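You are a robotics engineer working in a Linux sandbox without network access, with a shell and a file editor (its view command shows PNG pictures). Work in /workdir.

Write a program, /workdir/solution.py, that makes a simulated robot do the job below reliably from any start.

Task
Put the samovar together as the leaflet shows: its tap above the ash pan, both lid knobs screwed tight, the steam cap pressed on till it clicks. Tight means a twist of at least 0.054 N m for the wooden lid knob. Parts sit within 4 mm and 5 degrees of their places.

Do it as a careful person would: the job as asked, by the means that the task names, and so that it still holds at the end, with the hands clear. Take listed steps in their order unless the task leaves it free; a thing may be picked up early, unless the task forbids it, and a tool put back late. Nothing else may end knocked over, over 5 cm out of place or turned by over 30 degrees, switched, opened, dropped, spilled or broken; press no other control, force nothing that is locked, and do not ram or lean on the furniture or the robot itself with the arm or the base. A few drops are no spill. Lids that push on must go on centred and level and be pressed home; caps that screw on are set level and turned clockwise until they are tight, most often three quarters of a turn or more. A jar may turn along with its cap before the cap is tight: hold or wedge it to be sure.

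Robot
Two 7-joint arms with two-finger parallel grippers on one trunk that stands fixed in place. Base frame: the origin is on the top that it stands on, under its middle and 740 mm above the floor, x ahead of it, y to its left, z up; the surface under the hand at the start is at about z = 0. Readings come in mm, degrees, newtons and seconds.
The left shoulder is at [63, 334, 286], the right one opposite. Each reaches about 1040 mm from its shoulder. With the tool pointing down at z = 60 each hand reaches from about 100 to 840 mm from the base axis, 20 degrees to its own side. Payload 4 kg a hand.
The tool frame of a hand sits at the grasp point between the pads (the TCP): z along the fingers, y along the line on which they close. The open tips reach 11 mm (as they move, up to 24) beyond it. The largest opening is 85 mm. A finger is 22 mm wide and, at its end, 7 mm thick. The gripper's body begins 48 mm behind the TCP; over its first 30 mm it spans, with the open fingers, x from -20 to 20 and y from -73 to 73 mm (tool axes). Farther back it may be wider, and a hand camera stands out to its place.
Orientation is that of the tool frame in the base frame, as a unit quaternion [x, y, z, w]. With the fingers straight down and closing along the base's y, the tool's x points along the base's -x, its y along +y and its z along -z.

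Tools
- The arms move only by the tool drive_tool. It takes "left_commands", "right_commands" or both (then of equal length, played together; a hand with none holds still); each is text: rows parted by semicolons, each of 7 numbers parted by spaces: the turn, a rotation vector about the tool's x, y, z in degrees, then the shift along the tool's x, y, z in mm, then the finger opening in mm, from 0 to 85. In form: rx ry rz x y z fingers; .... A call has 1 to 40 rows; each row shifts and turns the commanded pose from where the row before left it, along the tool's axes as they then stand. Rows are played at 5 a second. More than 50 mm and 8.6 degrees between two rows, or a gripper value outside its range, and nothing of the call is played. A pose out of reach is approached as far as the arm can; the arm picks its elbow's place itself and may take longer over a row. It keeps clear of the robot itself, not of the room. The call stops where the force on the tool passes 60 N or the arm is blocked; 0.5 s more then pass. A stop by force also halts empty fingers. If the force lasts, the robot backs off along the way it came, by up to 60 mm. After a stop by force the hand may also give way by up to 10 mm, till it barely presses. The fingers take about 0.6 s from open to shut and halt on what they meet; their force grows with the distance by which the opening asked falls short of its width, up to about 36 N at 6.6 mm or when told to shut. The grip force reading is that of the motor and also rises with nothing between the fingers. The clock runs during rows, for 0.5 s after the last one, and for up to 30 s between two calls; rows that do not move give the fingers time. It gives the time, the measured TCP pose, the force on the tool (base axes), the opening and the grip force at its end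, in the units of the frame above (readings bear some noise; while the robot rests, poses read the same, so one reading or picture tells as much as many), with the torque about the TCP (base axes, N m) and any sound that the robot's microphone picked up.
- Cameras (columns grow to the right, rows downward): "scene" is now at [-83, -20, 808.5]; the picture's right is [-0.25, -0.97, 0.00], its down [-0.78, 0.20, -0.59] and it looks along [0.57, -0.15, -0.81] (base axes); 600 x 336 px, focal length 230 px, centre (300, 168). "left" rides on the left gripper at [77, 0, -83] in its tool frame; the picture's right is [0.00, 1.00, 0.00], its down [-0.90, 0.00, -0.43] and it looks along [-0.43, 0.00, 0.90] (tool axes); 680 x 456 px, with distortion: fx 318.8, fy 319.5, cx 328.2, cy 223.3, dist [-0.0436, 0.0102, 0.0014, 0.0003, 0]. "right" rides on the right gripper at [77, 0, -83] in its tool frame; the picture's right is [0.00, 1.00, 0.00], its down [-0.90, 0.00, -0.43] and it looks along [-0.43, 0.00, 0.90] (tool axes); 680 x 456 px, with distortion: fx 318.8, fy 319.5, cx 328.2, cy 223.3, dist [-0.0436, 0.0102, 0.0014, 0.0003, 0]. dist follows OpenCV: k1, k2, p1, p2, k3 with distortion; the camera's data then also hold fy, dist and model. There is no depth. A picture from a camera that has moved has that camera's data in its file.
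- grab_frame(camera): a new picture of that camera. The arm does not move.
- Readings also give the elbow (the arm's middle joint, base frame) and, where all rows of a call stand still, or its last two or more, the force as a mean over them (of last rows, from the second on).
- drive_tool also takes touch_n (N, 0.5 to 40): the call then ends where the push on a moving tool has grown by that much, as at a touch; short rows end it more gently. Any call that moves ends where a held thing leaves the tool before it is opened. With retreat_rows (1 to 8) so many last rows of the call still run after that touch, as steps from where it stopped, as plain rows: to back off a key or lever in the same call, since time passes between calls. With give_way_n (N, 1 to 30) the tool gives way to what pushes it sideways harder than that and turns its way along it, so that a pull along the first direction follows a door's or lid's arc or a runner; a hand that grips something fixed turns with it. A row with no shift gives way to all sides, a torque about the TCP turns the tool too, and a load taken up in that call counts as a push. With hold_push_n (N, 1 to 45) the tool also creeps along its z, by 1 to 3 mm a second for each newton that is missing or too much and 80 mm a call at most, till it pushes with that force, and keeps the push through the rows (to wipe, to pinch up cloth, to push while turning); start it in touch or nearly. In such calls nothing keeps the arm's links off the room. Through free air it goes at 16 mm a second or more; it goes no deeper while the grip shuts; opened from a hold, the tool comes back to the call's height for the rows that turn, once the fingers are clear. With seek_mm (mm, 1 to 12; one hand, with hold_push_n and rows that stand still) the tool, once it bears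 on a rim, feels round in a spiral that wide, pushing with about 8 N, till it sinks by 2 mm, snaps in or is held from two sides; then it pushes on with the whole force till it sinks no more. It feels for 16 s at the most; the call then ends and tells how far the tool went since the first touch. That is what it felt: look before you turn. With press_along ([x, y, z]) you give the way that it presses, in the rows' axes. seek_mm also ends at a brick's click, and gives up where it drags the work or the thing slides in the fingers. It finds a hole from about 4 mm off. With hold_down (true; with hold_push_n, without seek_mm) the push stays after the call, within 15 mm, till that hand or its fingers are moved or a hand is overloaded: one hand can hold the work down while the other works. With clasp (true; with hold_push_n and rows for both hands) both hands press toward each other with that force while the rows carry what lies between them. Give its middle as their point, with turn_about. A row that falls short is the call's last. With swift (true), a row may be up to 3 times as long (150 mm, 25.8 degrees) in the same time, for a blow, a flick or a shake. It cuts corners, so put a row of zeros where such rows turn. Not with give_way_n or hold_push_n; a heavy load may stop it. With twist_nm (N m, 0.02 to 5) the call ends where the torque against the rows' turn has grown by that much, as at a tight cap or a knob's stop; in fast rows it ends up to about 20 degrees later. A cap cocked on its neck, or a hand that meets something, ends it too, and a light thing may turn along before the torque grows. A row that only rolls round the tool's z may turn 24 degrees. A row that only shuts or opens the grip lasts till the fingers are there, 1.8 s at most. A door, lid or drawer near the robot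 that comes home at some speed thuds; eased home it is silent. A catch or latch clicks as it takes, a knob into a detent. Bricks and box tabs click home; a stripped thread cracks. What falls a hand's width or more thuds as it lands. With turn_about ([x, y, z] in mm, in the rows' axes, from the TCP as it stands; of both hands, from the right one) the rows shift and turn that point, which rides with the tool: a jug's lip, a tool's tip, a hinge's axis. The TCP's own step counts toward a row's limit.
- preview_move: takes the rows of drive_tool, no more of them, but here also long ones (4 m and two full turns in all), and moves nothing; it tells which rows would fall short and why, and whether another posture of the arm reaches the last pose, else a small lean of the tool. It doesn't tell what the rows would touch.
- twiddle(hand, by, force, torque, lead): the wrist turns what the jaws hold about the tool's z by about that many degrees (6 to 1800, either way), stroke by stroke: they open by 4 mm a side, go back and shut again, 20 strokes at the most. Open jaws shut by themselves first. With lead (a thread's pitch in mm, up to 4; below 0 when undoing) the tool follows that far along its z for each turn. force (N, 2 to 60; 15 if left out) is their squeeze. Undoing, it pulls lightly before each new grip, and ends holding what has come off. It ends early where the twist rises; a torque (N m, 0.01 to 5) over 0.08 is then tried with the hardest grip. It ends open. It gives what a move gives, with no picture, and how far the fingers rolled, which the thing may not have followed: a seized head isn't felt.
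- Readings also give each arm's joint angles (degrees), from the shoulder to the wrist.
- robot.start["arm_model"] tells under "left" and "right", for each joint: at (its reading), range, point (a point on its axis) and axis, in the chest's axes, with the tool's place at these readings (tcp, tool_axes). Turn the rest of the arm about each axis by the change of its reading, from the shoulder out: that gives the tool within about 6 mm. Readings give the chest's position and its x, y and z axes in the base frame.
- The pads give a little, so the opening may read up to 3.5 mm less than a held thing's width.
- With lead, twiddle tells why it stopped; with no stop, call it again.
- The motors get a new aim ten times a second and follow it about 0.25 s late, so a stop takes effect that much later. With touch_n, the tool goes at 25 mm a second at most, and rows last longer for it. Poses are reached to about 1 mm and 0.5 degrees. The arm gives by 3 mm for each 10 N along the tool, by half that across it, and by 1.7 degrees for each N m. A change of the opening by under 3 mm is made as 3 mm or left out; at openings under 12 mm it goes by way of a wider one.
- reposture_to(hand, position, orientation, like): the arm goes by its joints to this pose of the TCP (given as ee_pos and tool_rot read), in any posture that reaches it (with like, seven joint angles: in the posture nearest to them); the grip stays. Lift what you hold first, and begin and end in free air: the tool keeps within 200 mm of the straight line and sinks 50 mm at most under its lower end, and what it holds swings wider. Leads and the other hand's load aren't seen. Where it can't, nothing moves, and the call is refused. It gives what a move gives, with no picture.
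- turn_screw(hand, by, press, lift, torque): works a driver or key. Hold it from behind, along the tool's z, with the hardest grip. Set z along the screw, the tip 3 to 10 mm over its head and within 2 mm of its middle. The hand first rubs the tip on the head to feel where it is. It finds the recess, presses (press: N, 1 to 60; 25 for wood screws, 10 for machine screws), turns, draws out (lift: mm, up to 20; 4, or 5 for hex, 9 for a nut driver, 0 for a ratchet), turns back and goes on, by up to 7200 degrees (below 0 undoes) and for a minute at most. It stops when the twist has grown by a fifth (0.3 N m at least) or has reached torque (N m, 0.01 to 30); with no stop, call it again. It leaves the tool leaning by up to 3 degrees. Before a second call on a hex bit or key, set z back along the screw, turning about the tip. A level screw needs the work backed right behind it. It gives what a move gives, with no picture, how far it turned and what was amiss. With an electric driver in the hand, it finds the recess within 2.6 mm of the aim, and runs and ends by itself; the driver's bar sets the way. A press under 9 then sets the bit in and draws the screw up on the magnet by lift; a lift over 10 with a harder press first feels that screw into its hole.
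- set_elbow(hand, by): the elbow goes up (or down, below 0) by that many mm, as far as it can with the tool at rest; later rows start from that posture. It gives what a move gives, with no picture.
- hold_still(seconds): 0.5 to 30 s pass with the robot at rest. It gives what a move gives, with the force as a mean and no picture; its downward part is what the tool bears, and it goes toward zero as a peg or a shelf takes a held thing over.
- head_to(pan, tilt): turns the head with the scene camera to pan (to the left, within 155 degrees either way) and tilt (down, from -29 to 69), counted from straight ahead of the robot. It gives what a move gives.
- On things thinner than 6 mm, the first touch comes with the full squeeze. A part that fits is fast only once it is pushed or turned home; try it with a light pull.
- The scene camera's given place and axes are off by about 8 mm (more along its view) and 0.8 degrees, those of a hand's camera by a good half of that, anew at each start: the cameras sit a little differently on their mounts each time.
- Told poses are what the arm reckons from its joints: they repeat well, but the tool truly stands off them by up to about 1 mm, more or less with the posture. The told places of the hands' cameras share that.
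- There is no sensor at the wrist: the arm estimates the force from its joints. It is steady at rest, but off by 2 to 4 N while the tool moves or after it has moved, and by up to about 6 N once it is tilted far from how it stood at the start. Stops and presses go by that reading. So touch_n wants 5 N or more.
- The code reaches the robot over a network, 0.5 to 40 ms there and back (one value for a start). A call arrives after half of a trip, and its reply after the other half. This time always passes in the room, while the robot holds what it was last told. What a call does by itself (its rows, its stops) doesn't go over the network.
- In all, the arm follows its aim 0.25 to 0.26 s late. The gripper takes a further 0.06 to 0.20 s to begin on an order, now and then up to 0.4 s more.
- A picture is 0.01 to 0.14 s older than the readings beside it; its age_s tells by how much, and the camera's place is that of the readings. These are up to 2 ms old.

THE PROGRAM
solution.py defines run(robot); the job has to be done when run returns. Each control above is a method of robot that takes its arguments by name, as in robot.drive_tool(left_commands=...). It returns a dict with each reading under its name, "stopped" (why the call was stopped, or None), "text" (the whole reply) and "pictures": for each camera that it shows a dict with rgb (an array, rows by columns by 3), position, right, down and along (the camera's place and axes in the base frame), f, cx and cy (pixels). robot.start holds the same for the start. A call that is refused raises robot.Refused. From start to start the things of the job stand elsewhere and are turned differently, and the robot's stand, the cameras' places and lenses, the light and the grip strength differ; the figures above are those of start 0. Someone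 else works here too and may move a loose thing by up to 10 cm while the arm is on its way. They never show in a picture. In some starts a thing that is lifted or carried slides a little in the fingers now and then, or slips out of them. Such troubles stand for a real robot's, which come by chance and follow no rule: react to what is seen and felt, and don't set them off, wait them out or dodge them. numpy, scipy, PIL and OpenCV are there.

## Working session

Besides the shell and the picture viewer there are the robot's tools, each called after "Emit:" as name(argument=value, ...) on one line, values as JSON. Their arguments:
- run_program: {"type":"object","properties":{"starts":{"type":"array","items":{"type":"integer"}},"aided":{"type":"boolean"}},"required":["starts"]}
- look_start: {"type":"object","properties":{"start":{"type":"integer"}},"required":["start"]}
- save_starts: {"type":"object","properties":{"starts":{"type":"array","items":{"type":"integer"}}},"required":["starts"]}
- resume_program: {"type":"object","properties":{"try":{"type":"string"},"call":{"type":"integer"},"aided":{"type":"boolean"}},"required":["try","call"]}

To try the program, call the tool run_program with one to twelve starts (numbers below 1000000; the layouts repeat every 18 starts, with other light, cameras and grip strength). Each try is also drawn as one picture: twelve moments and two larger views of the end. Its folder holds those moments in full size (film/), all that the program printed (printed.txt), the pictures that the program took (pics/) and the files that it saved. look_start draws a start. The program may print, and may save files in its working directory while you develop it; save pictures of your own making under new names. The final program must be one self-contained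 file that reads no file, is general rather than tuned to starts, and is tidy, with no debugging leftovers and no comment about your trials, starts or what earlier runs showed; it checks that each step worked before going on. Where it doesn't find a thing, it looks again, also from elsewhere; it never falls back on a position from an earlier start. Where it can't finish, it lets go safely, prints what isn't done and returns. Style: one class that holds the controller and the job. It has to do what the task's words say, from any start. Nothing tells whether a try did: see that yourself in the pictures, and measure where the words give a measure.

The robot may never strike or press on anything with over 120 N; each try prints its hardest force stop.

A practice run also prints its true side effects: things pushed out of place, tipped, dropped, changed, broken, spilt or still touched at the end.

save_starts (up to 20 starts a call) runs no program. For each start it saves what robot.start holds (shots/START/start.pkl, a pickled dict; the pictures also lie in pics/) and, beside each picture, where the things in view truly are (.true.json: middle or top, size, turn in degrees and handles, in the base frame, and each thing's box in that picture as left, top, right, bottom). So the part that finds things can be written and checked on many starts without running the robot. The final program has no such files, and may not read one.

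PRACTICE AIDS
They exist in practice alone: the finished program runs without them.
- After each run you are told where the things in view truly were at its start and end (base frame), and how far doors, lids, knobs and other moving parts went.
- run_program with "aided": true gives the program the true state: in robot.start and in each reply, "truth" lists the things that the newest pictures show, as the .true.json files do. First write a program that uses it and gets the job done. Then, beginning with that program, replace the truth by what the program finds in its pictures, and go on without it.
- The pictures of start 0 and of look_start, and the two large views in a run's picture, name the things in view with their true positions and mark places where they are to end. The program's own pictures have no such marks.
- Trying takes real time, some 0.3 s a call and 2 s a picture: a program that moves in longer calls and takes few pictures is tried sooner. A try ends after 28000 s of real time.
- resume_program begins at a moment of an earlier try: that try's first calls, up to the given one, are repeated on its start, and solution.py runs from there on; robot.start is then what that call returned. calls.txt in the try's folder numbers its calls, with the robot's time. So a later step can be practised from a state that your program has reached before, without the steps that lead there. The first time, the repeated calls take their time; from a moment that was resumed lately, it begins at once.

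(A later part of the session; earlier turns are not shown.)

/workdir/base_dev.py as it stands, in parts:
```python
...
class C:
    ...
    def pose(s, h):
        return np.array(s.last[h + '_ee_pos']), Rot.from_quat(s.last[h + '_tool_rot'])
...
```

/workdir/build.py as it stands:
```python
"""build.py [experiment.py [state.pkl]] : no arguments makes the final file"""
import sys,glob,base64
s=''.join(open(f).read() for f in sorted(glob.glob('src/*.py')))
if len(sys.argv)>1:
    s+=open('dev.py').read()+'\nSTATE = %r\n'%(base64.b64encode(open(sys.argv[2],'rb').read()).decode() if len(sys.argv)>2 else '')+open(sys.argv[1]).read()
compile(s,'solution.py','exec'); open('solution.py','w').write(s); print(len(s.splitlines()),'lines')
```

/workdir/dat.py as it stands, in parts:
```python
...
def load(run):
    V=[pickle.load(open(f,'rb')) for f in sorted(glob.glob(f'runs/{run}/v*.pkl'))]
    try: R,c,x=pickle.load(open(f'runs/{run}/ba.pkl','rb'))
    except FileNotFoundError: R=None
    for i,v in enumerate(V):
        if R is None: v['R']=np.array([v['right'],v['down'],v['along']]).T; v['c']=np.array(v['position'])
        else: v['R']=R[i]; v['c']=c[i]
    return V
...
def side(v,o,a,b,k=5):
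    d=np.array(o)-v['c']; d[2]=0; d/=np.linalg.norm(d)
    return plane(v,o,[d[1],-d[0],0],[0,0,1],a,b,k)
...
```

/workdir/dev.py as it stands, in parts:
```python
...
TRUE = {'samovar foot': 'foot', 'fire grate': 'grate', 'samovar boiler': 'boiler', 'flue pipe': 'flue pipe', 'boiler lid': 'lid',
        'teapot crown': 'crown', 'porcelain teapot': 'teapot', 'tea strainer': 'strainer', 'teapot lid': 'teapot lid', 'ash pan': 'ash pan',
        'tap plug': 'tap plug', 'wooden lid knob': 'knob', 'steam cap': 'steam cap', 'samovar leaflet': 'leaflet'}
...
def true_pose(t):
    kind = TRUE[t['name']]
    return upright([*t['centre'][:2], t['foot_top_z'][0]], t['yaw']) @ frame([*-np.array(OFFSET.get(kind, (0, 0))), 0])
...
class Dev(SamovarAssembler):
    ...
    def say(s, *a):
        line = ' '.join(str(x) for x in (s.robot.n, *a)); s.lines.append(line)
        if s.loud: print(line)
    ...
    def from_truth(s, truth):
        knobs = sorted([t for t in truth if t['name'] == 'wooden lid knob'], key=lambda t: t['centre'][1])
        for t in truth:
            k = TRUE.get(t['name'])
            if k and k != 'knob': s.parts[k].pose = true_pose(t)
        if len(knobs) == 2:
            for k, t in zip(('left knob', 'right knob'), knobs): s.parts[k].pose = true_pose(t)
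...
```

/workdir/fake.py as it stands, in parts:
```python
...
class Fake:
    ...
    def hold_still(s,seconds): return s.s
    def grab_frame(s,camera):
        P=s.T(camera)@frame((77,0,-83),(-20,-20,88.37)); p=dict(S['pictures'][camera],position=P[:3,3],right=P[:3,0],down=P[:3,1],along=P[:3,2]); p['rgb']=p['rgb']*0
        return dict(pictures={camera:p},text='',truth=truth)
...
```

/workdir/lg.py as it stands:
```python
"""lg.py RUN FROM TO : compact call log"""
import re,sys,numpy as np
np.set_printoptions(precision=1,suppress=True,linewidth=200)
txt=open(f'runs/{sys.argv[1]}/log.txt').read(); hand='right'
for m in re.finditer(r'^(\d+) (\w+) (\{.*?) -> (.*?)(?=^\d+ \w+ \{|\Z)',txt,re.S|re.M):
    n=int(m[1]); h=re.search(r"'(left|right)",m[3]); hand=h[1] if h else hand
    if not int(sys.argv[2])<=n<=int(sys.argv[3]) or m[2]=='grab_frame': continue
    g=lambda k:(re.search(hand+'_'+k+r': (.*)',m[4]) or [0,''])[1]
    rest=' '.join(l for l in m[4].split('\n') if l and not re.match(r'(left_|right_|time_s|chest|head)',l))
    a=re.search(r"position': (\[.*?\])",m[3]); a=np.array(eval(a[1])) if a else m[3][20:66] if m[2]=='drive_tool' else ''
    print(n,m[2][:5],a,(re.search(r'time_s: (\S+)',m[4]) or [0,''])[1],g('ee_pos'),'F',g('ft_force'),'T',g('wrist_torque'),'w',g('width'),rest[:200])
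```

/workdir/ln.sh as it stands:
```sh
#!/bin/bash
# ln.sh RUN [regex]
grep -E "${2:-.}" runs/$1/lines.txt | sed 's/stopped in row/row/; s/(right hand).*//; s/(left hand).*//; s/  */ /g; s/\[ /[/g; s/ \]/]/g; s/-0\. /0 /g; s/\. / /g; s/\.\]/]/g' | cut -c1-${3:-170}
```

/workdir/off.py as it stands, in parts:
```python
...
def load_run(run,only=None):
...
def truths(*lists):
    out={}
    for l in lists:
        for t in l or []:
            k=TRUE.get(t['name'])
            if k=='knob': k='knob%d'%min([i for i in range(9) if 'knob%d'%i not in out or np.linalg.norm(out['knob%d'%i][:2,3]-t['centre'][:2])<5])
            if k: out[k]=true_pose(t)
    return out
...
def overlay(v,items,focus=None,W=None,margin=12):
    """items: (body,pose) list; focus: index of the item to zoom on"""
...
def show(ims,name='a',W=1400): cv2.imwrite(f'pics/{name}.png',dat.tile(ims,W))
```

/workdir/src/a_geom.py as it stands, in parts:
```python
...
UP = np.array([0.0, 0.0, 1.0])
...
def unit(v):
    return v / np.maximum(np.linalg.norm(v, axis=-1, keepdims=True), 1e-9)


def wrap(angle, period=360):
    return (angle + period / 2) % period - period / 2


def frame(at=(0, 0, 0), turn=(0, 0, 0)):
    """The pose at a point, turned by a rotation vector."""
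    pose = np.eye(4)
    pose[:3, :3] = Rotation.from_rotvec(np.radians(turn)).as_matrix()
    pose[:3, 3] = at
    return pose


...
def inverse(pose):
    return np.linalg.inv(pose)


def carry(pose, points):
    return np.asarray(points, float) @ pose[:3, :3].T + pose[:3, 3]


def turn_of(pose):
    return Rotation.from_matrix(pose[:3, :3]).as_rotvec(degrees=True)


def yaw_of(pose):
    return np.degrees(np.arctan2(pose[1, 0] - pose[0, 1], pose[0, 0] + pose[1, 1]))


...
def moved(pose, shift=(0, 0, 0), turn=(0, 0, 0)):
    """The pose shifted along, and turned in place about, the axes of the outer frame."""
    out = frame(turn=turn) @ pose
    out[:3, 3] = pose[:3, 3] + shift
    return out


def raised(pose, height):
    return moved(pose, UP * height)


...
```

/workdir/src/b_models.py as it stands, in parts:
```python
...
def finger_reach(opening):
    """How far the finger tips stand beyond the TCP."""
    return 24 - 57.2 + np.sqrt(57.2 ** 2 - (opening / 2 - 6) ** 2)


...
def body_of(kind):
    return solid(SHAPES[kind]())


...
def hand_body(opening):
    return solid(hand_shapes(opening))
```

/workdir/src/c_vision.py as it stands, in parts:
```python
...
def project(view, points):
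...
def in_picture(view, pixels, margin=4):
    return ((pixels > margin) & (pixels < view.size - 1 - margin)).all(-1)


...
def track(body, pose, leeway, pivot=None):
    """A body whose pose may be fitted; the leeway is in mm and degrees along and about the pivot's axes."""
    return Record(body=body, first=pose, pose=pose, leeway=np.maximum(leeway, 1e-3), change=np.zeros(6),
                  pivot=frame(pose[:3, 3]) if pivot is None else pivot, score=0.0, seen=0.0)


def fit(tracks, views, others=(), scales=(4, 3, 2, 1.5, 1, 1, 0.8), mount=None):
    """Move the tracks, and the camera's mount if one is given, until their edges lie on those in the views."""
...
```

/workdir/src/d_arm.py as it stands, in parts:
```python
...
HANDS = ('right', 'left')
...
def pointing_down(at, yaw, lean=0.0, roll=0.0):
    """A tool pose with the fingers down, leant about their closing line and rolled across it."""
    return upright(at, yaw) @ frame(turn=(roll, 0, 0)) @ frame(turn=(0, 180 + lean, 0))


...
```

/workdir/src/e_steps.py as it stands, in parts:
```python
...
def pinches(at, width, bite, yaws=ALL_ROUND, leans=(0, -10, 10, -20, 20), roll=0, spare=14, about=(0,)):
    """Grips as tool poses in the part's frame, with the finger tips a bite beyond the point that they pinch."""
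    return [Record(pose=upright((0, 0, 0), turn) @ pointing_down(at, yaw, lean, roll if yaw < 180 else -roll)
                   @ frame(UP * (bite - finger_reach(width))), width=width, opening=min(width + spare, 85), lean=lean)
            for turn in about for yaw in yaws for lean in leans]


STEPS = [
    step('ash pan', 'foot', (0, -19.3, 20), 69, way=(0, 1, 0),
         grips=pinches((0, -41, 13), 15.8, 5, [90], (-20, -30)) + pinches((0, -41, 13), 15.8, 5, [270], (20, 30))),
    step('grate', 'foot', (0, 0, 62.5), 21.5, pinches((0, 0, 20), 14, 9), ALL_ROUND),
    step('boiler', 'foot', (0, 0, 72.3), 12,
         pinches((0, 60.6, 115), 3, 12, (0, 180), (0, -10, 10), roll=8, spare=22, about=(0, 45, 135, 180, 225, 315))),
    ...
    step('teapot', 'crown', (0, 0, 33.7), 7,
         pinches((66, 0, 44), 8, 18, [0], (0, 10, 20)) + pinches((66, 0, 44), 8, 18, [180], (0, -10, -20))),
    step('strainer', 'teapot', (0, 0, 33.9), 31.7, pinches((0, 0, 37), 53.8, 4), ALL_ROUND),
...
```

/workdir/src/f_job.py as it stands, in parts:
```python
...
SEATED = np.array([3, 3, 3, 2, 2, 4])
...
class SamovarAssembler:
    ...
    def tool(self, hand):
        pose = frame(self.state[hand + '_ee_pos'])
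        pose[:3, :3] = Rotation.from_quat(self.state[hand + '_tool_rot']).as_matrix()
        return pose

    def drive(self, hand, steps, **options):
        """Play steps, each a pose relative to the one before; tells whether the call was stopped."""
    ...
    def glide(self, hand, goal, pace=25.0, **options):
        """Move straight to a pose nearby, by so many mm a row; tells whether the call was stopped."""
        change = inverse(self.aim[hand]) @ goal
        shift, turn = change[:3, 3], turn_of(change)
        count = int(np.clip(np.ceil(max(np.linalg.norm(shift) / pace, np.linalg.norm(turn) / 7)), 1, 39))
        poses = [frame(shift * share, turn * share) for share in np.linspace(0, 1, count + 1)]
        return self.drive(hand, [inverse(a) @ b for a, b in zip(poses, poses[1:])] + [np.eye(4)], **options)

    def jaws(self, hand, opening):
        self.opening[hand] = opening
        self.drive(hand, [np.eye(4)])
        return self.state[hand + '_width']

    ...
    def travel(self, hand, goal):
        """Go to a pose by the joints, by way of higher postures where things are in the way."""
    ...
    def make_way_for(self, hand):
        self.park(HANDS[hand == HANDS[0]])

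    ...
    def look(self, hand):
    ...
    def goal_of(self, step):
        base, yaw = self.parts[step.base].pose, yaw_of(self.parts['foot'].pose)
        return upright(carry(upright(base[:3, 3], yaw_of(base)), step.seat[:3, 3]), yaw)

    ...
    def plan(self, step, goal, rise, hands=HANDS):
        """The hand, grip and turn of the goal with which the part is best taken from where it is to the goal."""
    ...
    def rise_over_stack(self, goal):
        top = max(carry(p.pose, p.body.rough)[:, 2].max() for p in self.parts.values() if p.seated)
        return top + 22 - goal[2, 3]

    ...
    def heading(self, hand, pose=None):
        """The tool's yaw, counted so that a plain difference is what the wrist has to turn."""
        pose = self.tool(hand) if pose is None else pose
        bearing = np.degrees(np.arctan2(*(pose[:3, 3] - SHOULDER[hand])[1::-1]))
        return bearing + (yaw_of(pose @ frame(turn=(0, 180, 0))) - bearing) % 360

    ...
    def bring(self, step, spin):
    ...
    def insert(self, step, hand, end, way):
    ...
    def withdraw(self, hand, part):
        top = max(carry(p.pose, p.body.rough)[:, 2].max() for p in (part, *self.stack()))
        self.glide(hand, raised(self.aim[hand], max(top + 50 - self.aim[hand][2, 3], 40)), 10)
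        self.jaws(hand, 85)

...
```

```bash
cd /workdir && cat > xa.py <<'E'
def experiment(d):
    h='right'
    def tr(w):
        d.robot.grab_frame(camera=h)
        d.say(w, d.state['time_s'], d.state[h+'_ee_pos'], d.state[h+'_ft_force'], d.state[h+'_width'], [(t['centre'], t['foot_top_z'], t['tilt']) for t in d.robot.truth if t['name']=='samovar boiler'])
    d.opening[h]=0; tr('start')
    d.jaws(h, 11); tr('open')
    for i in range(8):
        d.glide(h, raised(d.aim[h], 4), 10); tr('up')
E
python build.py xa.py; python -c "
from off import *
pipe=cKDTree(body_of('flue pipe').skin+[0,0,92])
for op in (20,25,27,29):
    print(op,[ (a,round(pipe.query(carry(pointing_down((47,0,202.5+8+finger_reach(20.8)),a),hand_body(op).skin))[0].min()-1,1)) for a in range(0,100,10)])
"
```

```text
1013 lines
20 [(0, np.float64(14.6)), (10, np.float64(12.4)), (20, np.float64(11.0)), (30, np.float64(9.8)), (40, np.float64(8.5)), (50, np.float64(5.4)), (60, np.float64(4.1)), (70, np.float64(3.4)), (80, np.float64(3.2)), (90, np.float64(4.1))]
25 [(0, np.float64(15.9)), (10, np.float64(13.0)), (20, np.float64(11.0)), (30, np.float64(9.7)), (40, np.float64(7.3)), (50, np.float64(4.2)), (60, np.float64(2.5)), (70, np.float64(1.5)), (80, np.float64(1.3)), (90, np.float64(2.2))]
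27 [(0, np.float64(16.1)), (10, np.float64(13.3)), (20, np.float64(11.0)), (30, np.float64(9.6)), (40, np.float64(7.1)), (50, np.float64(3.8)), (60, np.float64(1.5)), (70, np.float64(0.5)), (80, np.float64(0.5)), (90, np.float64(1.3))]
29 [(0, np.float64(16.7)), (10, np.float64(13.6)), (20, np.float64(11.3)), (30, np.float64(9.2)), (40, np.float64(6.3)), (50, np.float64(3.3)), (60, np.float64(0.5)), (70, np.float64(-0.4)), (80, np.float64(-0.0)), (90, np.float64(0.1))]
```

Emit:
resume_program(try="011_start8", call=112, aided=true)

```text
start 8: the program ran to its end; ended at 262 s after 19 calls; force stops 0; side effects: none; picture: runs/012_start8/film.png
truly, at the start (base frame, mm): samovar foot middle [502.0, -192.0, 42.0], turned 99.0 degrees; fire grate middle [618.0, -449.0, 22.0], turned 95.0 degrees; samovar boiler middle [456.0, -438.0, 71.0], turned 95.0 degrees; flue pipe middle [408.0, -579.0, 83.0], turned 95.0 degrees; boiler lid middle [435.0, 15.0, 19.0], turned 90.0 degrees; teapot crown middle [565.0, -10.0, 29.0], turned 90.0 degrees; porcelain teapot middle [510.0, 170.0, 41.0], turned 180.0 degrees; tea strainer middle [635.0, 150.0, 29.0], turned 90.0 degrees; teapot lid middle [389.0, 170.0, 23.0], turned 90.0 degrees; ash pan middle [608.0, -345.0, 21.0], turned 95.0 degrees; tap plug middle [505.0, -574.0, 35.0], turned 95.0 degrees; wooden lid knob middle [640.0, -35.0, 21.0], turned 90.0 degrees; wooden lid knob middle [640.0, 20.0, 21.0], turned 90.0 degrees; steam cap middle [640.0, 75.0, 17.0], turned 90.0 degrees; boiler board middle [511.0, -458.0, 11.0], turned 95.0 degrees; samovar leaflet middle [227.0, 79.0, 133.0], turned 86.0 degrees
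truly, at the end (base frame, mm): samovar foot middle [514.0, -187.0, 42.0], turned 111.0 degrees; fire grate middle [513.0, -188.0, 76.0], turned 125.0 degrees; samovar boiler middle [389.0, -143.0, 88.0], turned 73.0 degrees; boiler lid middle [435.0, 15.0, 19.0], turned 90.0 degrees; teapot crown middle [565.0, -10.0, 29.0], turned 90.0 degrees; porcelain teapot middle [510.0, 170.0, 41.0], turned 180.0 degrees; tea strainer middle [635.0, 150.0, 29.0], turned 90.0 degrees; teapot lid middle [389.0, 170.0, 23.0], turned 90.0 degrees; ash pan middle [534.0, -179.0, 33.0], turned 111.0 degrees; wooden lid knob middle [640.0, -35.0, 21.0], turned 90.0 degrees; wooden lid knob middle [640.0, 20.0, 21.0], turned 90.0 degrees; steam cap middle [640.0, 75.0, 17.0], turned 90.0 degrees; boiler board middle [510.0, -459.0, 11.0], turned 95.0 degrees; teapot board middle [515.0, 90.0, 4.0], turned 90.0 degrees; samovar leaflet middle [227.0, 79.0, 133.0], turned 86.0 degrees
1 start 251.2 [444.1, -201.7, 198.5] [-2.2, -0.9, -4.5] 4.0 [([530.0, -187.0, 147.0], [84.0, 210.0], 0)]
3 open 254.3 [445.2, -202.2, 199.6] [-3.6, -1.5, 1.1] 11.2 [([528.0, -189.0, 147.0], [79.0, 214.0], 2)]
5 up 255.3 [445.0, -202.2, 203.2] [-3.5, -1.1, -0.1] 11.2 [([528.0, -189.0, 147.0], [79.0, 215.0], 3)]
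7 up 256.2 [444.7, -202.3, 207.3] [-3.4, -1.1, 0.3] 11.2 [([527.0, -189.0, 147.0], [77.0, 216.0], 3)]
9 up 257.2 [444.7, -202.3, 210.9] [-2.6, -1.5, 0.8] 11.2 [([527.0, -189.0, 147.0], [77.0, 216.0], 3)]
11 up 258.2 [445.0, -202.0, 215.4] [-1.9, 0.0, 0.4] 11.2 [([527.0, -189.0, 147.0], [77.0, 217.0], 4)]
13 up 259.1 [444.5, -202.0, 219.7] [-2.0, -0.3, 0.8] 11.2 [([526.0, -190.0, 147.0], [76.0, 218.0], 4)]
15 up 260.1 [444.4, -202.3, 223.2] [-2.7, -0.3, 1.2] 11.2 [([526.0, -190.0, 147.0], [75.0, 219.0], 5)]
17 up 261.0 [445.5, -201.9, 227.5] [-1.1, -0.4, -0.1] 10.8 [([429.0, -244.0, 100.0], [-43.0, 243.0], 77)]
19 up 262.0 [445.3, -202.0, 231.3] [-0.8, -0.1, 0.0] 10.8 [([389.0, -143.0, 88.0], [-43.0, 220.0], 89)]
19 wall {'grab_frame': 33, 'drive_tool': 71} cpu 2 at 13:52:09
```

```bash
cd /workdir; grep -E "^112 drive" -A30 runs/011_start8/log.txt | grep -iE "stopped|grip_force|^112" | head -4| cut -c1-500; ./ln.sh 011_start8 'foot|pan|grate'; python lg.py 011_start8 102 106 | cut -c1-200; python -c "
from off import *
for r in ('011_start8','011_start5','009_start0'):
  S=pickle.load(open(f'runs/{r}/shots.pkl','rb'))
  for s in S:
    if s['held']=='boiler' or (s['w']<6):
        print(r,s['n'],s['tool'][:3,3],s['w'],[(t['centre'],t['foot_top_z'],t['yaw']) for t in s['truth'] if t['name'] in('samovar boiler','samovar foot')], s['poses']['foot'][:3,3])
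"; grep -h "stopped in row" runs/011_start*/log.txt | sed 's/row [0-9]*//; s/[0-9.]\+/N/g' | sort | uniq -c
```

```text
112 drive_tool {'right_commands': '0.000 -0.000 0.000 0.006 -0.205 1.408 0.000;0.000 -0.000 0.000 0.006 -0.205 1.408 0.000;0.000 -0.000 0.000 0.006 -0.205 1.408 0.000;0.000 -0.000 0.000 0.006 -0.205 1.408 0.000;0.000 -0.000 0.000 0.006 -0.205 1.408 0.000;0.000 -0.000 0.000 0 -> time_s: 251.2
left_grip_force: 0.0
right_grip_force: 23.2
stopped in row 12 (right hand): the force on the tool changed by as much as was asked; the commanded pose now lies on the row's line, as far along as the tool got
47 base foot 0.59/971 [-0.4 -0.3 -0.8 0 0 0.2] err [0 -0.9 -2.3] 0.3 tilt 0
53 take ash pan 0.71/419 [0 0.1 0.2 0 0 -0] err [0.7 -0.3 -0.3] -0.3 tilt 0
57 grip 16.1 ash pan 0.70/65 [-0.2 0.2 -0.1 0 -0.1 0.1] err [0.5 -0.4 -0.1] -0.4 tilt 0
57 load 16.1 ash pan 0.72/64 [0.3 0 -0.5 -0.1 0.1 0.1] err [1 -0.4 0.2] -0.4 tilt 0
62 load 16.1 ash pan 0.60/66 [0.6 -0.1 -0.6 0.1 -0.4 0.3] err [0.6 -0.5 1.3] -0.0 tilt 0
64 insert ash pan short [1.8 0.1 1.9] F [-0.4, -1.1, -1.7] None
71 seated ash pan 0.63/185 [0.4 0.3 -0.3 0.2 0.2 0.4] err [1.2 -0.3 -0.5] 0.7 tilt 0
71 base foot 0.56/957 [0.1 0.3 0.4 0 0 -0] err [0.1 -0.6 -1.9] 0.3 tilt 0
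77 take grate 0.59/314 [0.1 -0.2 0.5 0 0 0.1] err [-0.1 -0.9 -0.2] 0.1 tilt 0
81 grip 13.9 grate 0.45/134 [-0.5 0 0 0 0 -0] err [0.1 -1.3 -0.2] 0.2 tilt 0
81 load 13.9 grate 0.45/136 [0 0 -0.2 0.1 0.2 -0] err [0 -1.2 0] 0.2 tilt 0
86 load 13.9 grate 0.51/133 [0.1 0 -0.2 -0.1 0.2 -0] err [0.7 -0.6 0.1] 0.2 tilt 0
88 insert grate short [-0.4 0 0.9] F [-0.5, -0.9, 0.7] row 19 
95 seated grate 0.41/232 [-0.4 0.1 0.3 -0.2 -0.3 -0] err [0.3 -0.5 -0.2] 0.2 tilt 0
95 base foot 0.58/812 [0.1 -0.6 -0.1 0 0 -0.1] err [0.2 -1.3 -2] 0.2 tilt 0
102 drive -0.000 0.011 -0.079 0.124 -0.485 3.804 25.000; 235.8 [370.4, -446.1, 162.7] F [-0.1, -1.4, 1.3] T [0.2, -0.06, 0.1] w 24.8 right joints allow a turn about the tool's z of: [190.0, -320.0]
103 drive 0.000 -0.000 0.000 0.000 -0.645 4.587 25.000;0 237.8 [369.9, -446.5, 135.0] F [-0.5, -1.4, 0.2] T [0.19, 0.04, 0.02] w 24.8 right joints allow a turn about the tool's z of: [190.0, -320.0]
104 drive 0.000 0.000 0.000 0.000 0.000 0.000 0.000'} 238.9 [370.2, -446.4, 135.2] F [0.6, -1.3, 0.2] T [0.28, 0.07, 0.03] w 4.0 right joints allow a turn about the tool's z of: [190.0, -320.0]
106 drive 0.000 -0.000 -0.000 -0.000 1.094 -7.781 0.000; 241.5 [369.1, -446.8, 190.2] F [-1.1, -0.8, -5.6] T [0.11, 0.27, 0.01] w 4.0 right joints allow a turn about the tool's z of: [190.0, -320.0]
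011_start8 105 [ 370.2 -446.4  135.2] 4.0 [([502.0, -192.0, 42.0], [0.0, 84.0], 99.0), ([455.0, -438.0, 71.0], [8.0, 133.0], 95.0)] [ 502.2  -193.26   -2.03]
011_start8 110 [ 445.  -202.1  214.2] 4.0 [([502.0, -192.0, 42.0], [0.0, 84.0], 99.0), ([528.0, -189.0, 149.0], [85.0, 213.0], 98.0)] [ 502.2  -193.26   -2.03]
011_start5 123 [151.4  11.7 135.2] 4.1 [([378.0, 84.0, 42.0], [0.0, 84.0], 56.0), ([171.0, -66.0, 71.0], [8.0, 133.0], 46.0)] [378.28  84.17  -0.45]
011_start5 128 [366.8 141.3 214.8] 4.1 [([378.0, 84.0, 42.0], [0.0, 84.0], 56.0), ([401.0, 70.0, 149.0], [86.0, 213.0], 57.0)] [378.28  84.17  -0.45]
009_start0 151 [ 362.8 -425.   132.1] 4.1 [([506.0, -165.0, 42.0], [0.0, 84.0], 58.0), ([449.0, -426.0, 71.0], [8.0, 133.0], 90.0)] [ 505.18 -164.68   -5.12]
009_start0 160 [ 455.8 -133.2  209.6] 4.1 [([506.0, -165.0, 42.0], [0.0, 84.0], 58.0), ([529.0, -178.0, 147.0], [84.0, 210.0], 60.0)] [ 505.18 -164.68   -5.12]
      8 stopped in  (left hand): the force on the tool changed by as much as was asked; the commanded pose now lies on the row's line, as far along as the tool got
     17 stopped in  (right hand): the force on the tool changed by as much as was asked; the commanded pose now lies on the row's line, as far along as the tool got
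     19 stopped in  (right hand): the torque grew by the amount asked; the commanded pose is now the measured one
```

```bash
cd /workdir && ./ln.sh 011_start6 'teapot' | head -12; python -c "
from off import *
V=load_run('011_start5',only=range(300,356))
ims=[]
for n,v in V.items():
    T=truths(v.s['truth']).get('teapot')
    if T is None or v.s['held']: continue
    print(n,T[:3,3],v.pose[:3,3])
    P=v.s['poses']['teapot']
    f=fit([track(body_of('teapot'),P,SEATED)],[v],(),(1,1,.8))
    ims.append(overlay(v,[(body_of('teapot'),P)],0,460))
show(ims[:6])
"
```

```text
53 take teapot 0.62/747 [-0.1 0.1 1.3 0 0 0.1] err [3 -0.4 2.1] -0.3 tilt 0
57 grip 8.1 teapot 0.37/397 [0.1 0.3 0 -0.1 0.1 -0.1] err [3.2 -0.7 2.2] -0.2 tilt 0
57 load 8.1 teapot 0.38/398 [0 0 0.2 0.1 0.2 0.1] err [3.4 -0.7 2.3] -0.3 tilt 0
62 load 8.1 teapot 0.19/401 [-0.5 0 0.2 0.1 -0.3 0.2] err [0.3 -8.5 62.1] -0.3 tilt 27
64 insert teapot short [-0.2 -0.2 7.7] F [0.6, -1.0, -2.7] row 5 
67 insert teapot short [1.6 0.4 6.8] F [-0.2, -0.8, -0.9] row 5 
70 insert teapot short [-1.2 0.1 6.5] F [-0.3, -0.8, -2.3] row 6 
73 insert teapot short [0.7 -0.1 4.7] F [-0.1, 0.5, -2.0] row 7 
76 insert teapot short [0.2 0.9 3.6] F [0.2, 0.2, -2.5] row 8 
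79 insert teapot short [-0.9 -1.2 1.8] F [-0.7, 0.2, -1.1] row 9 
86 seated teapot 0.15/768 [0.5 0.1 0.7 0.3 -0.4 0.6] err [4.7 -16.9 36.9] 2.4 tilt 0
93 base teapot 0.18/714 [0.2 -0.2 -0.8 -0.2 -0.5 -0.3] err [4.9 -18.6 36.1] 2.1 tilt 0
303 [622.66 334.05   8.  ] [427.26  18.03 444.73]
306 [622.66 334.05   8.  ] [437.49 143.03 444.72]
309 [622.66 334.05   8.  ] [674.62 410.87 270.34]
312 [622.66 334.05   8.  ] [630.54 317.84 207.27]
316 [622.66 333.05   8.  ] [630.25 317.72 149.78]
327 [377.98  85.39 262.  ] [364.99  77.96 464.87]
330 [377.98  85.39 262.  ] [460.51  40.57 525.01]
333 [377.98  85.39 262.  ] [775.94 196.47 215.03]
336 [377.98  85.39 262.  ] [654.29 181.62 183.7 ]
340 [377.98  85.39 262.  ] [654.49 181.12 151.4 ]
351 [377.98  85.39 262.  ] [439.43  33.25 479.8 ]
354 [377.98  85.39 262.  ] [415.67 152.54 504.49]
```

View /workdir/pics/a.png

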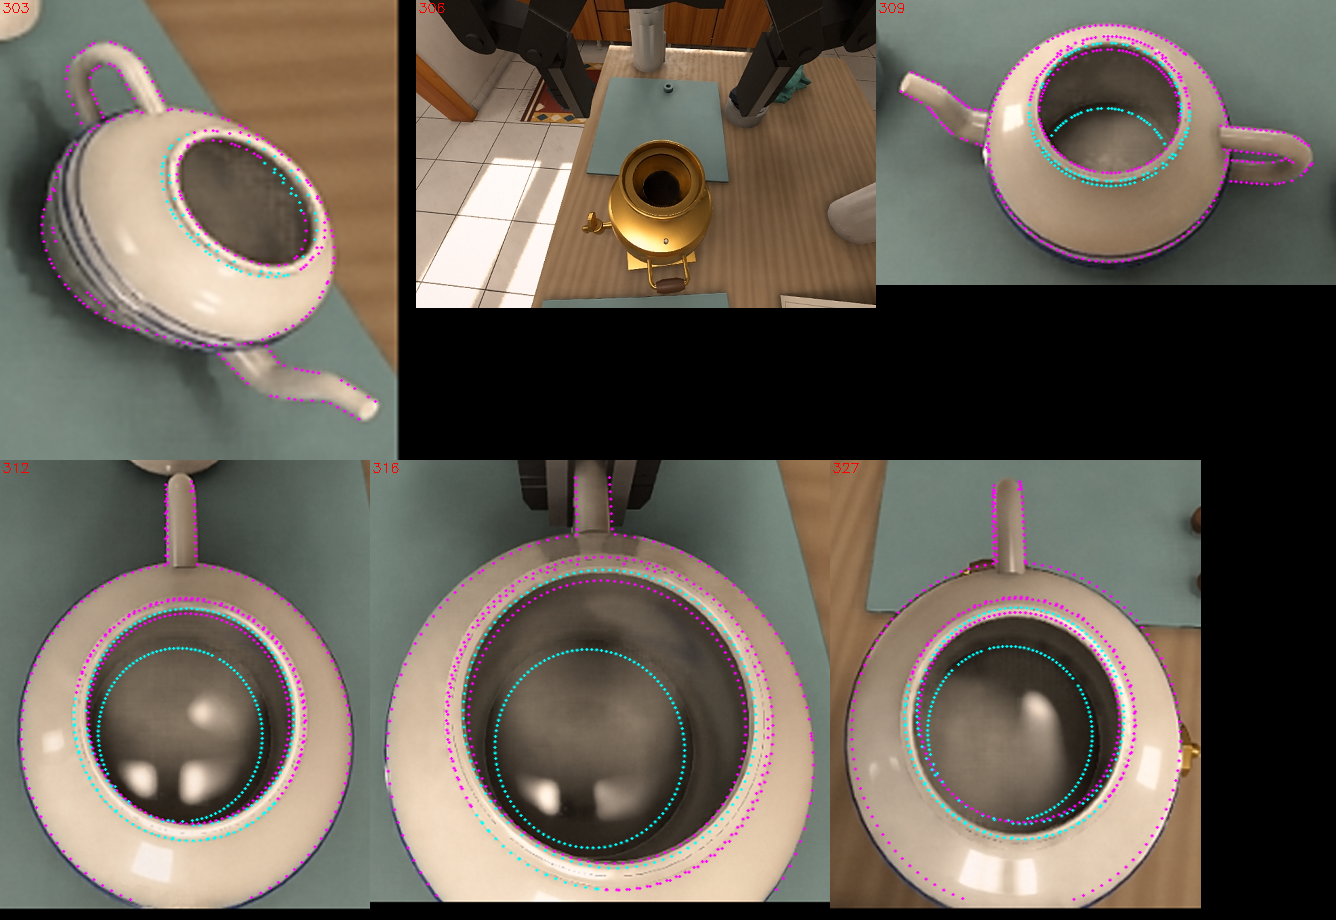

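```bash
cd /workdir && python -c "
from off import *
cands=[]
for r in ('011_start5','011_start6','009_start0'):
  V=load_run(r)
  for n,v in V.items():
    T=truths(v.s['truth']).get('teapot')
    if T is None or v.s['held']=='teapot': continue
    d=v.pose[:3,3]-T[:3,3]-[0,0,60]; el=np.degrees(np.arcsin(d[2]/np.linalg.norm(d)))
    if in_picture(v,project(v,T[:3,3]+[0,0,60]),30) and el<42: cands.append((np.linalg.norm(d),el,r,n,v,T))
cands.sort(key=lambda c:c[0]*(1+c[1]/20))
ims=[]
for c in cands[:4]:
    print(c[:4]); v=c[4]; T=c[5]
    w=dict(c=v.pose[:3,3],R=v.pose[:3,:3],f=v.focal[0],fy=v.focal[1],cx=v.centre[0],cy=v.centre[1],dist=v.dist,rgb=v.rgb)
    ims.append(dat.side(w,T[:3,3],(-80,80),(-15,90),4.3))
show(ims)
"
```

```text
(np.float64(252.33243686353524), np.float64(34.32977141266792), '011_start6', 96)
(np.float64(300.0351743061874), np.float64(29.44798804494191), '011_start6', 44)
(np.float64(295.04432826701947), np.float64(32.16776878649741), '009_start0', 255)
(np.float64(459.97036183268295), np.float64(21.516618252379313), '011_start6', 21)
```

View /workdir/pics/a.png

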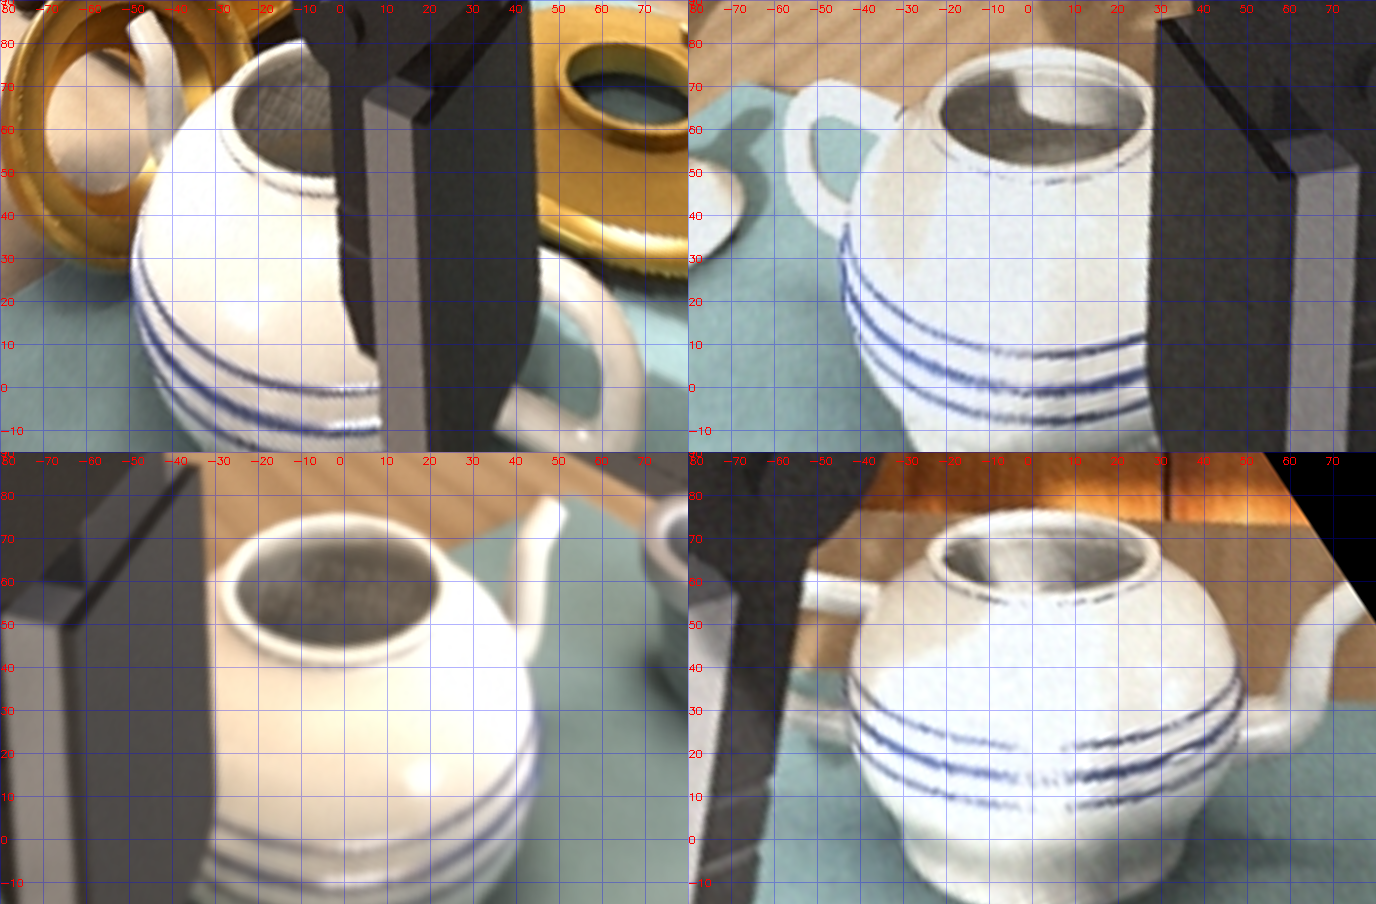

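```bash
cd /workdir && python - <<'E'
import re
s=open('src/e_steps.py').read()
s=s.replace("pinches((66, 0, 44), 8, 18, [0], (0, 10, 20)) + pinches((66, 0, 44), 8, 18, [180], (0, -10, -20))","pinches((55.5, 0, 35), 8, 14, (0, 180), (0, -10, 10))")
open('src/e_steps.py','w').write(s)
E
cat > x4.py <<'E'
def rest(d):
    t = d.state['text']; return ' '.join(l for l in t.split('\n') if l and not l.startswith(('left_', 'right_', 'time_s', 'chest', 'head', 'right joints', 'left joints')))[:160]
NAME = {v: k for k, v in TRUE.items()}
def true_of(d, h, part, near=None):
    d.look(h); near = part.pose[:3, 3] if near is None else near
    ts = [t for t in d.robot.truth if t['name'] == NAME[part.kind]]
    return min(ts, key=lambda t: np.linalg.norm(np.array(t['centre']) - near)) if ts else None
def tell(d, h, what, part=None):
    t = part and true_of(d, h, part)
    d.say(what, 't', d.state['time_s'], d.tool(h)[:3, 3], 'yaw %.0f' % d.heading(h), 'F', d.state[h + '_ft_force'], 'w', d.state[h + '_width'], d.state[h + '_grip_force'], t and (t['centre'], t['foot_top_z'][0], t['yaw'], t['tilt']), rest(d))
def grab(d, step, hands=HANDS):
    part = d.parts[step.name]; goal = d.goal_of(step); plan = d.plan(step, goal, d.rise_over_stack(goal), hands); h, g = plan.hand, plan.grip
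    d.make_way_for(h)
    top = carry(part.pose, part.body.rough)[:, 2].max(); above = top + 45 - (part.pose @ g.pose)[2, 3]
    d.travel(h, raised(part.pose @ g.pose, above)); part.pose = true_pose(true_of(d, h, part))
    d.opening[h] = g.opening; d.glide(h, raised(part.pose @ g.pose, above - 15), 4); d.glide(h, part.pose @ g.pose, 5, touch_n=8)
    w = d.jaws(h, 0); tell(d, h, 'grip ' + step.name, part)
    d.held = Record(part=part, hand=h, grip=g, pose=inverse(d.tool(h)) @ part.pose, width=w)
    d.glide(h, raised(d.aim[h], 55), 8); tell(d, h, 'lift', part)
    return h, plan.spin
def put(d, step, h, spin):
    part = d.held.part; end, way = d.bring(step, spin); tell(d, h, 'front', part)
    if step.name == 'boiler': end = moved(end, 2 * unit((part.pose - end)[:3, 3] * [1, 1, 0]))
    d.insert(step, h, end, way); tell(d, h, 'in', part)
    d.jaws(h, d.held.grip.opening if step.name == 'boiler' else d.held.grip.width + 8); d.held = None; part.pose = d.goal_of(step); d.withdraw(h, part); part.seated = True
    tell(d, h, 'left', part); t = true_of(d, h, part)
    if t: part.pose = moved(part.pose, (true_pose(t) - part.pose)[:3, 3] * [.5, .5, 0])
Dev.check_load = lambda s, v: None
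def knob(d, step, by, torque, more):
    step.spins = (0,); step.grips = pinches((0, 0, 16), 20.8, 8, leans=(0,))
    h, _ = grab(d, step, ('right',) if d.tag != 5 else ('left',)); part = d.held.part
    fy = yaw_of(d.parts['foot'].pose); mid = min((fy + k * 180 for k in range(-2, 4)), key=lambda y: abs(y - 170))
    spin = wrap(mid + by / 2 - d.heading(h, d.goal_of(step) @ inverse(d.held.pose)))
    end, way = d.bring(step, spin); d.glide(h, raised(end, -2), 1, touch_n=5); tell(d, h, 'down', part); d.held = None
    home = moved(end, [0, 0, (d.tool(h) - end)[2, 3]]); stops = 0
    for i in range(26):
        d.state = d.robot.twiddle(hand=h, by=by, force=15, torque=torque, lead=1.0); d.aim[h] = d.tool(h); d.opening[h] = 29
        stop = d.state['stopped']; tell(d, h, 'twiddle %.2f' % torque, part)
        home = raised(home, -0.2 * (not stop)); change = inverse(d.aim[h]) @ home
        d.drive(h, [frame(turn=turn_of(change) / 4)] * 4) if abs(turn_of(change)[2]) > 5 and 0 else d.glide(h, home)
        if stop:
            stops += 1
            if stops >= 3:
                if not more: break
                torque = more.pop(0)
    d.withdraw(h, part); part.seated = True; tell(d, h, 'left', part)
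def experiment(d):
    d.from_truth(d.robot.start['truth'])
    foot = [t for t in d.robot.start['truth'] if t['name'] == 'samovar foot'][0]['centre']
    d.tag = {506: 0, 474: 2, 502: 8, 378: 5}.get(int(foot[0]), 6) if int(foot[1]) != -153 else 6
    d.loud = False; S = {s.name: s for s in STEPS}
    for k, p in KNOWN[d.tag].items(): d.parts[k].pose = np.array(p)
    for h in HANDS:
        T = d.tool(h)
        if T[2, 3] < 330: d.glide(h, raised(T, 335 - T[2, 3]))
    if d.tag in (0, 5):
        for n in ('boiler', 'flue pipe', 'lid'): put(d, S[n], *grab(d, S[n]))
        knob(d, S['left knob'], 90 if d.tag == 0 else 80, 0.075, [0.1, 0.13, 0.17, 0.22, 0.3] if d.tag == 0 else [])
    if d.tag in (8, 2):
        step = S['boiler']
        if d.tag == 2: step.grips = pinches((0, 60.6, 115), 3, 20, (0, 180), (0, -10, 10), roll=8, spare=22, about=(0, 45, 135, 180, 225, 315))
        h, spin = grab(d, step); part = d.held.part; end, way = d.bring(step, spin); tell(d, h, 'front', part)
        out = unit((part.pose - end)[:3, 3] * [1, 1, 0]); side = np.cross(UP, out)
        for name, off in (('near', -2 * out), ('far', 6 * out), ('side', 2 * out + 4 * side)):
            d.glide(h, moved(end, off + UP * 16), 4); tell(d, h, name, part)
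            if name == 'near':
                for i in range(6): d.glide(h, raised(d.aim[h], -1.7), 1.7); tell(d, h, ' step', part)
                d.glide(h, raised(d.aim[h], 11), 4); tell(d, h, ' up', part)
            d.glide(h, moved(end, off - UP * 4), 1.5, touch_n=5 if d.tag == 8 else 3); tell(d, h, ' touch', part)
            d.glide(h, raised(d.aim[h], 22), 4); tell(d, h, ' up', part)
        d.glide(h, moved(end, 2 * out + UP * 16), 4); d.glide(h, moved(end, 2 * out - UP * 10), 1.5, touch_n=5); tell(d, h, 'good', part)
    if d.tag == 6:
        step = S['teapot']; d.parts['crown'].seated = True; home = d.parts['teapot'].pose
        for x, bite in ((55.5, 14), (57.5, 14), (55.5, 7)):
            step.grips = pinches((x, 0, 35), 8, bite, (0, 180), (0,)); d.parts['teapot'].seated = False
            h, spin = grab(d, step); part = d.held.part; back = raised(d.aim[h], -55)
            d.travel(h, moved(back, (0, -200, 250), (0, 0, 40))); tell(d, h, 'away', part)
            d.robot.hold_still(seconds=5); tell(d, h, 'waited', part)
            d.travel(h, raised(back, 60)); tell(d, h, 'back', part)
            d.glide(h, raised(back, -3), 4, touch_n=5); d.jaws(h, 20); d.held = None; d.withdraw(h, part); part.pose = true_pose(true_of(d, h, part))
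    d.loud = True
E
python - <<'E'
from off import *
K={}
for st in (0,2,5,6,8):
    ts=[]
    for f in sorted(glob.glob(f'runs/008_start{st}/v*.pkl')): ts+=pickle.load(open(f,'rb'))['truth']
    T=truths(ts); 
    T['left knob'],T['right knob']=T.pop('knob0'),T.pop('knob1'); print(st,len(T),list(T)[-4:])
    K[st]={k:v.round(3).tolist() for k,v in T.items()}
open('x4.py','a').write('KNOWN = %r\n'%K)
E
python build.py x4.py; for s in 0 2 5 6 8; do python fake.py $s 2>&1 | tail -4; done
```

```text
0 15 ['steam cap', 'leaflet', 'left knob', 'right knob']
2 15 ['steam cap', 'leaflet', 'left knob', 'right knob']
5 15 ['steam cap', 'leaflet', 'left knob', 'right knob']
6 15 ['steam cap', 'leaflet', 'left knob', 'right knob']
8 15 ['steam cap', 'leaflet', 'left knob', 'right knob']
1086 lines
5.335724592208862
2.8708367347717285
5.815404176712036
4.298444509506226
3.2034571170806885
```

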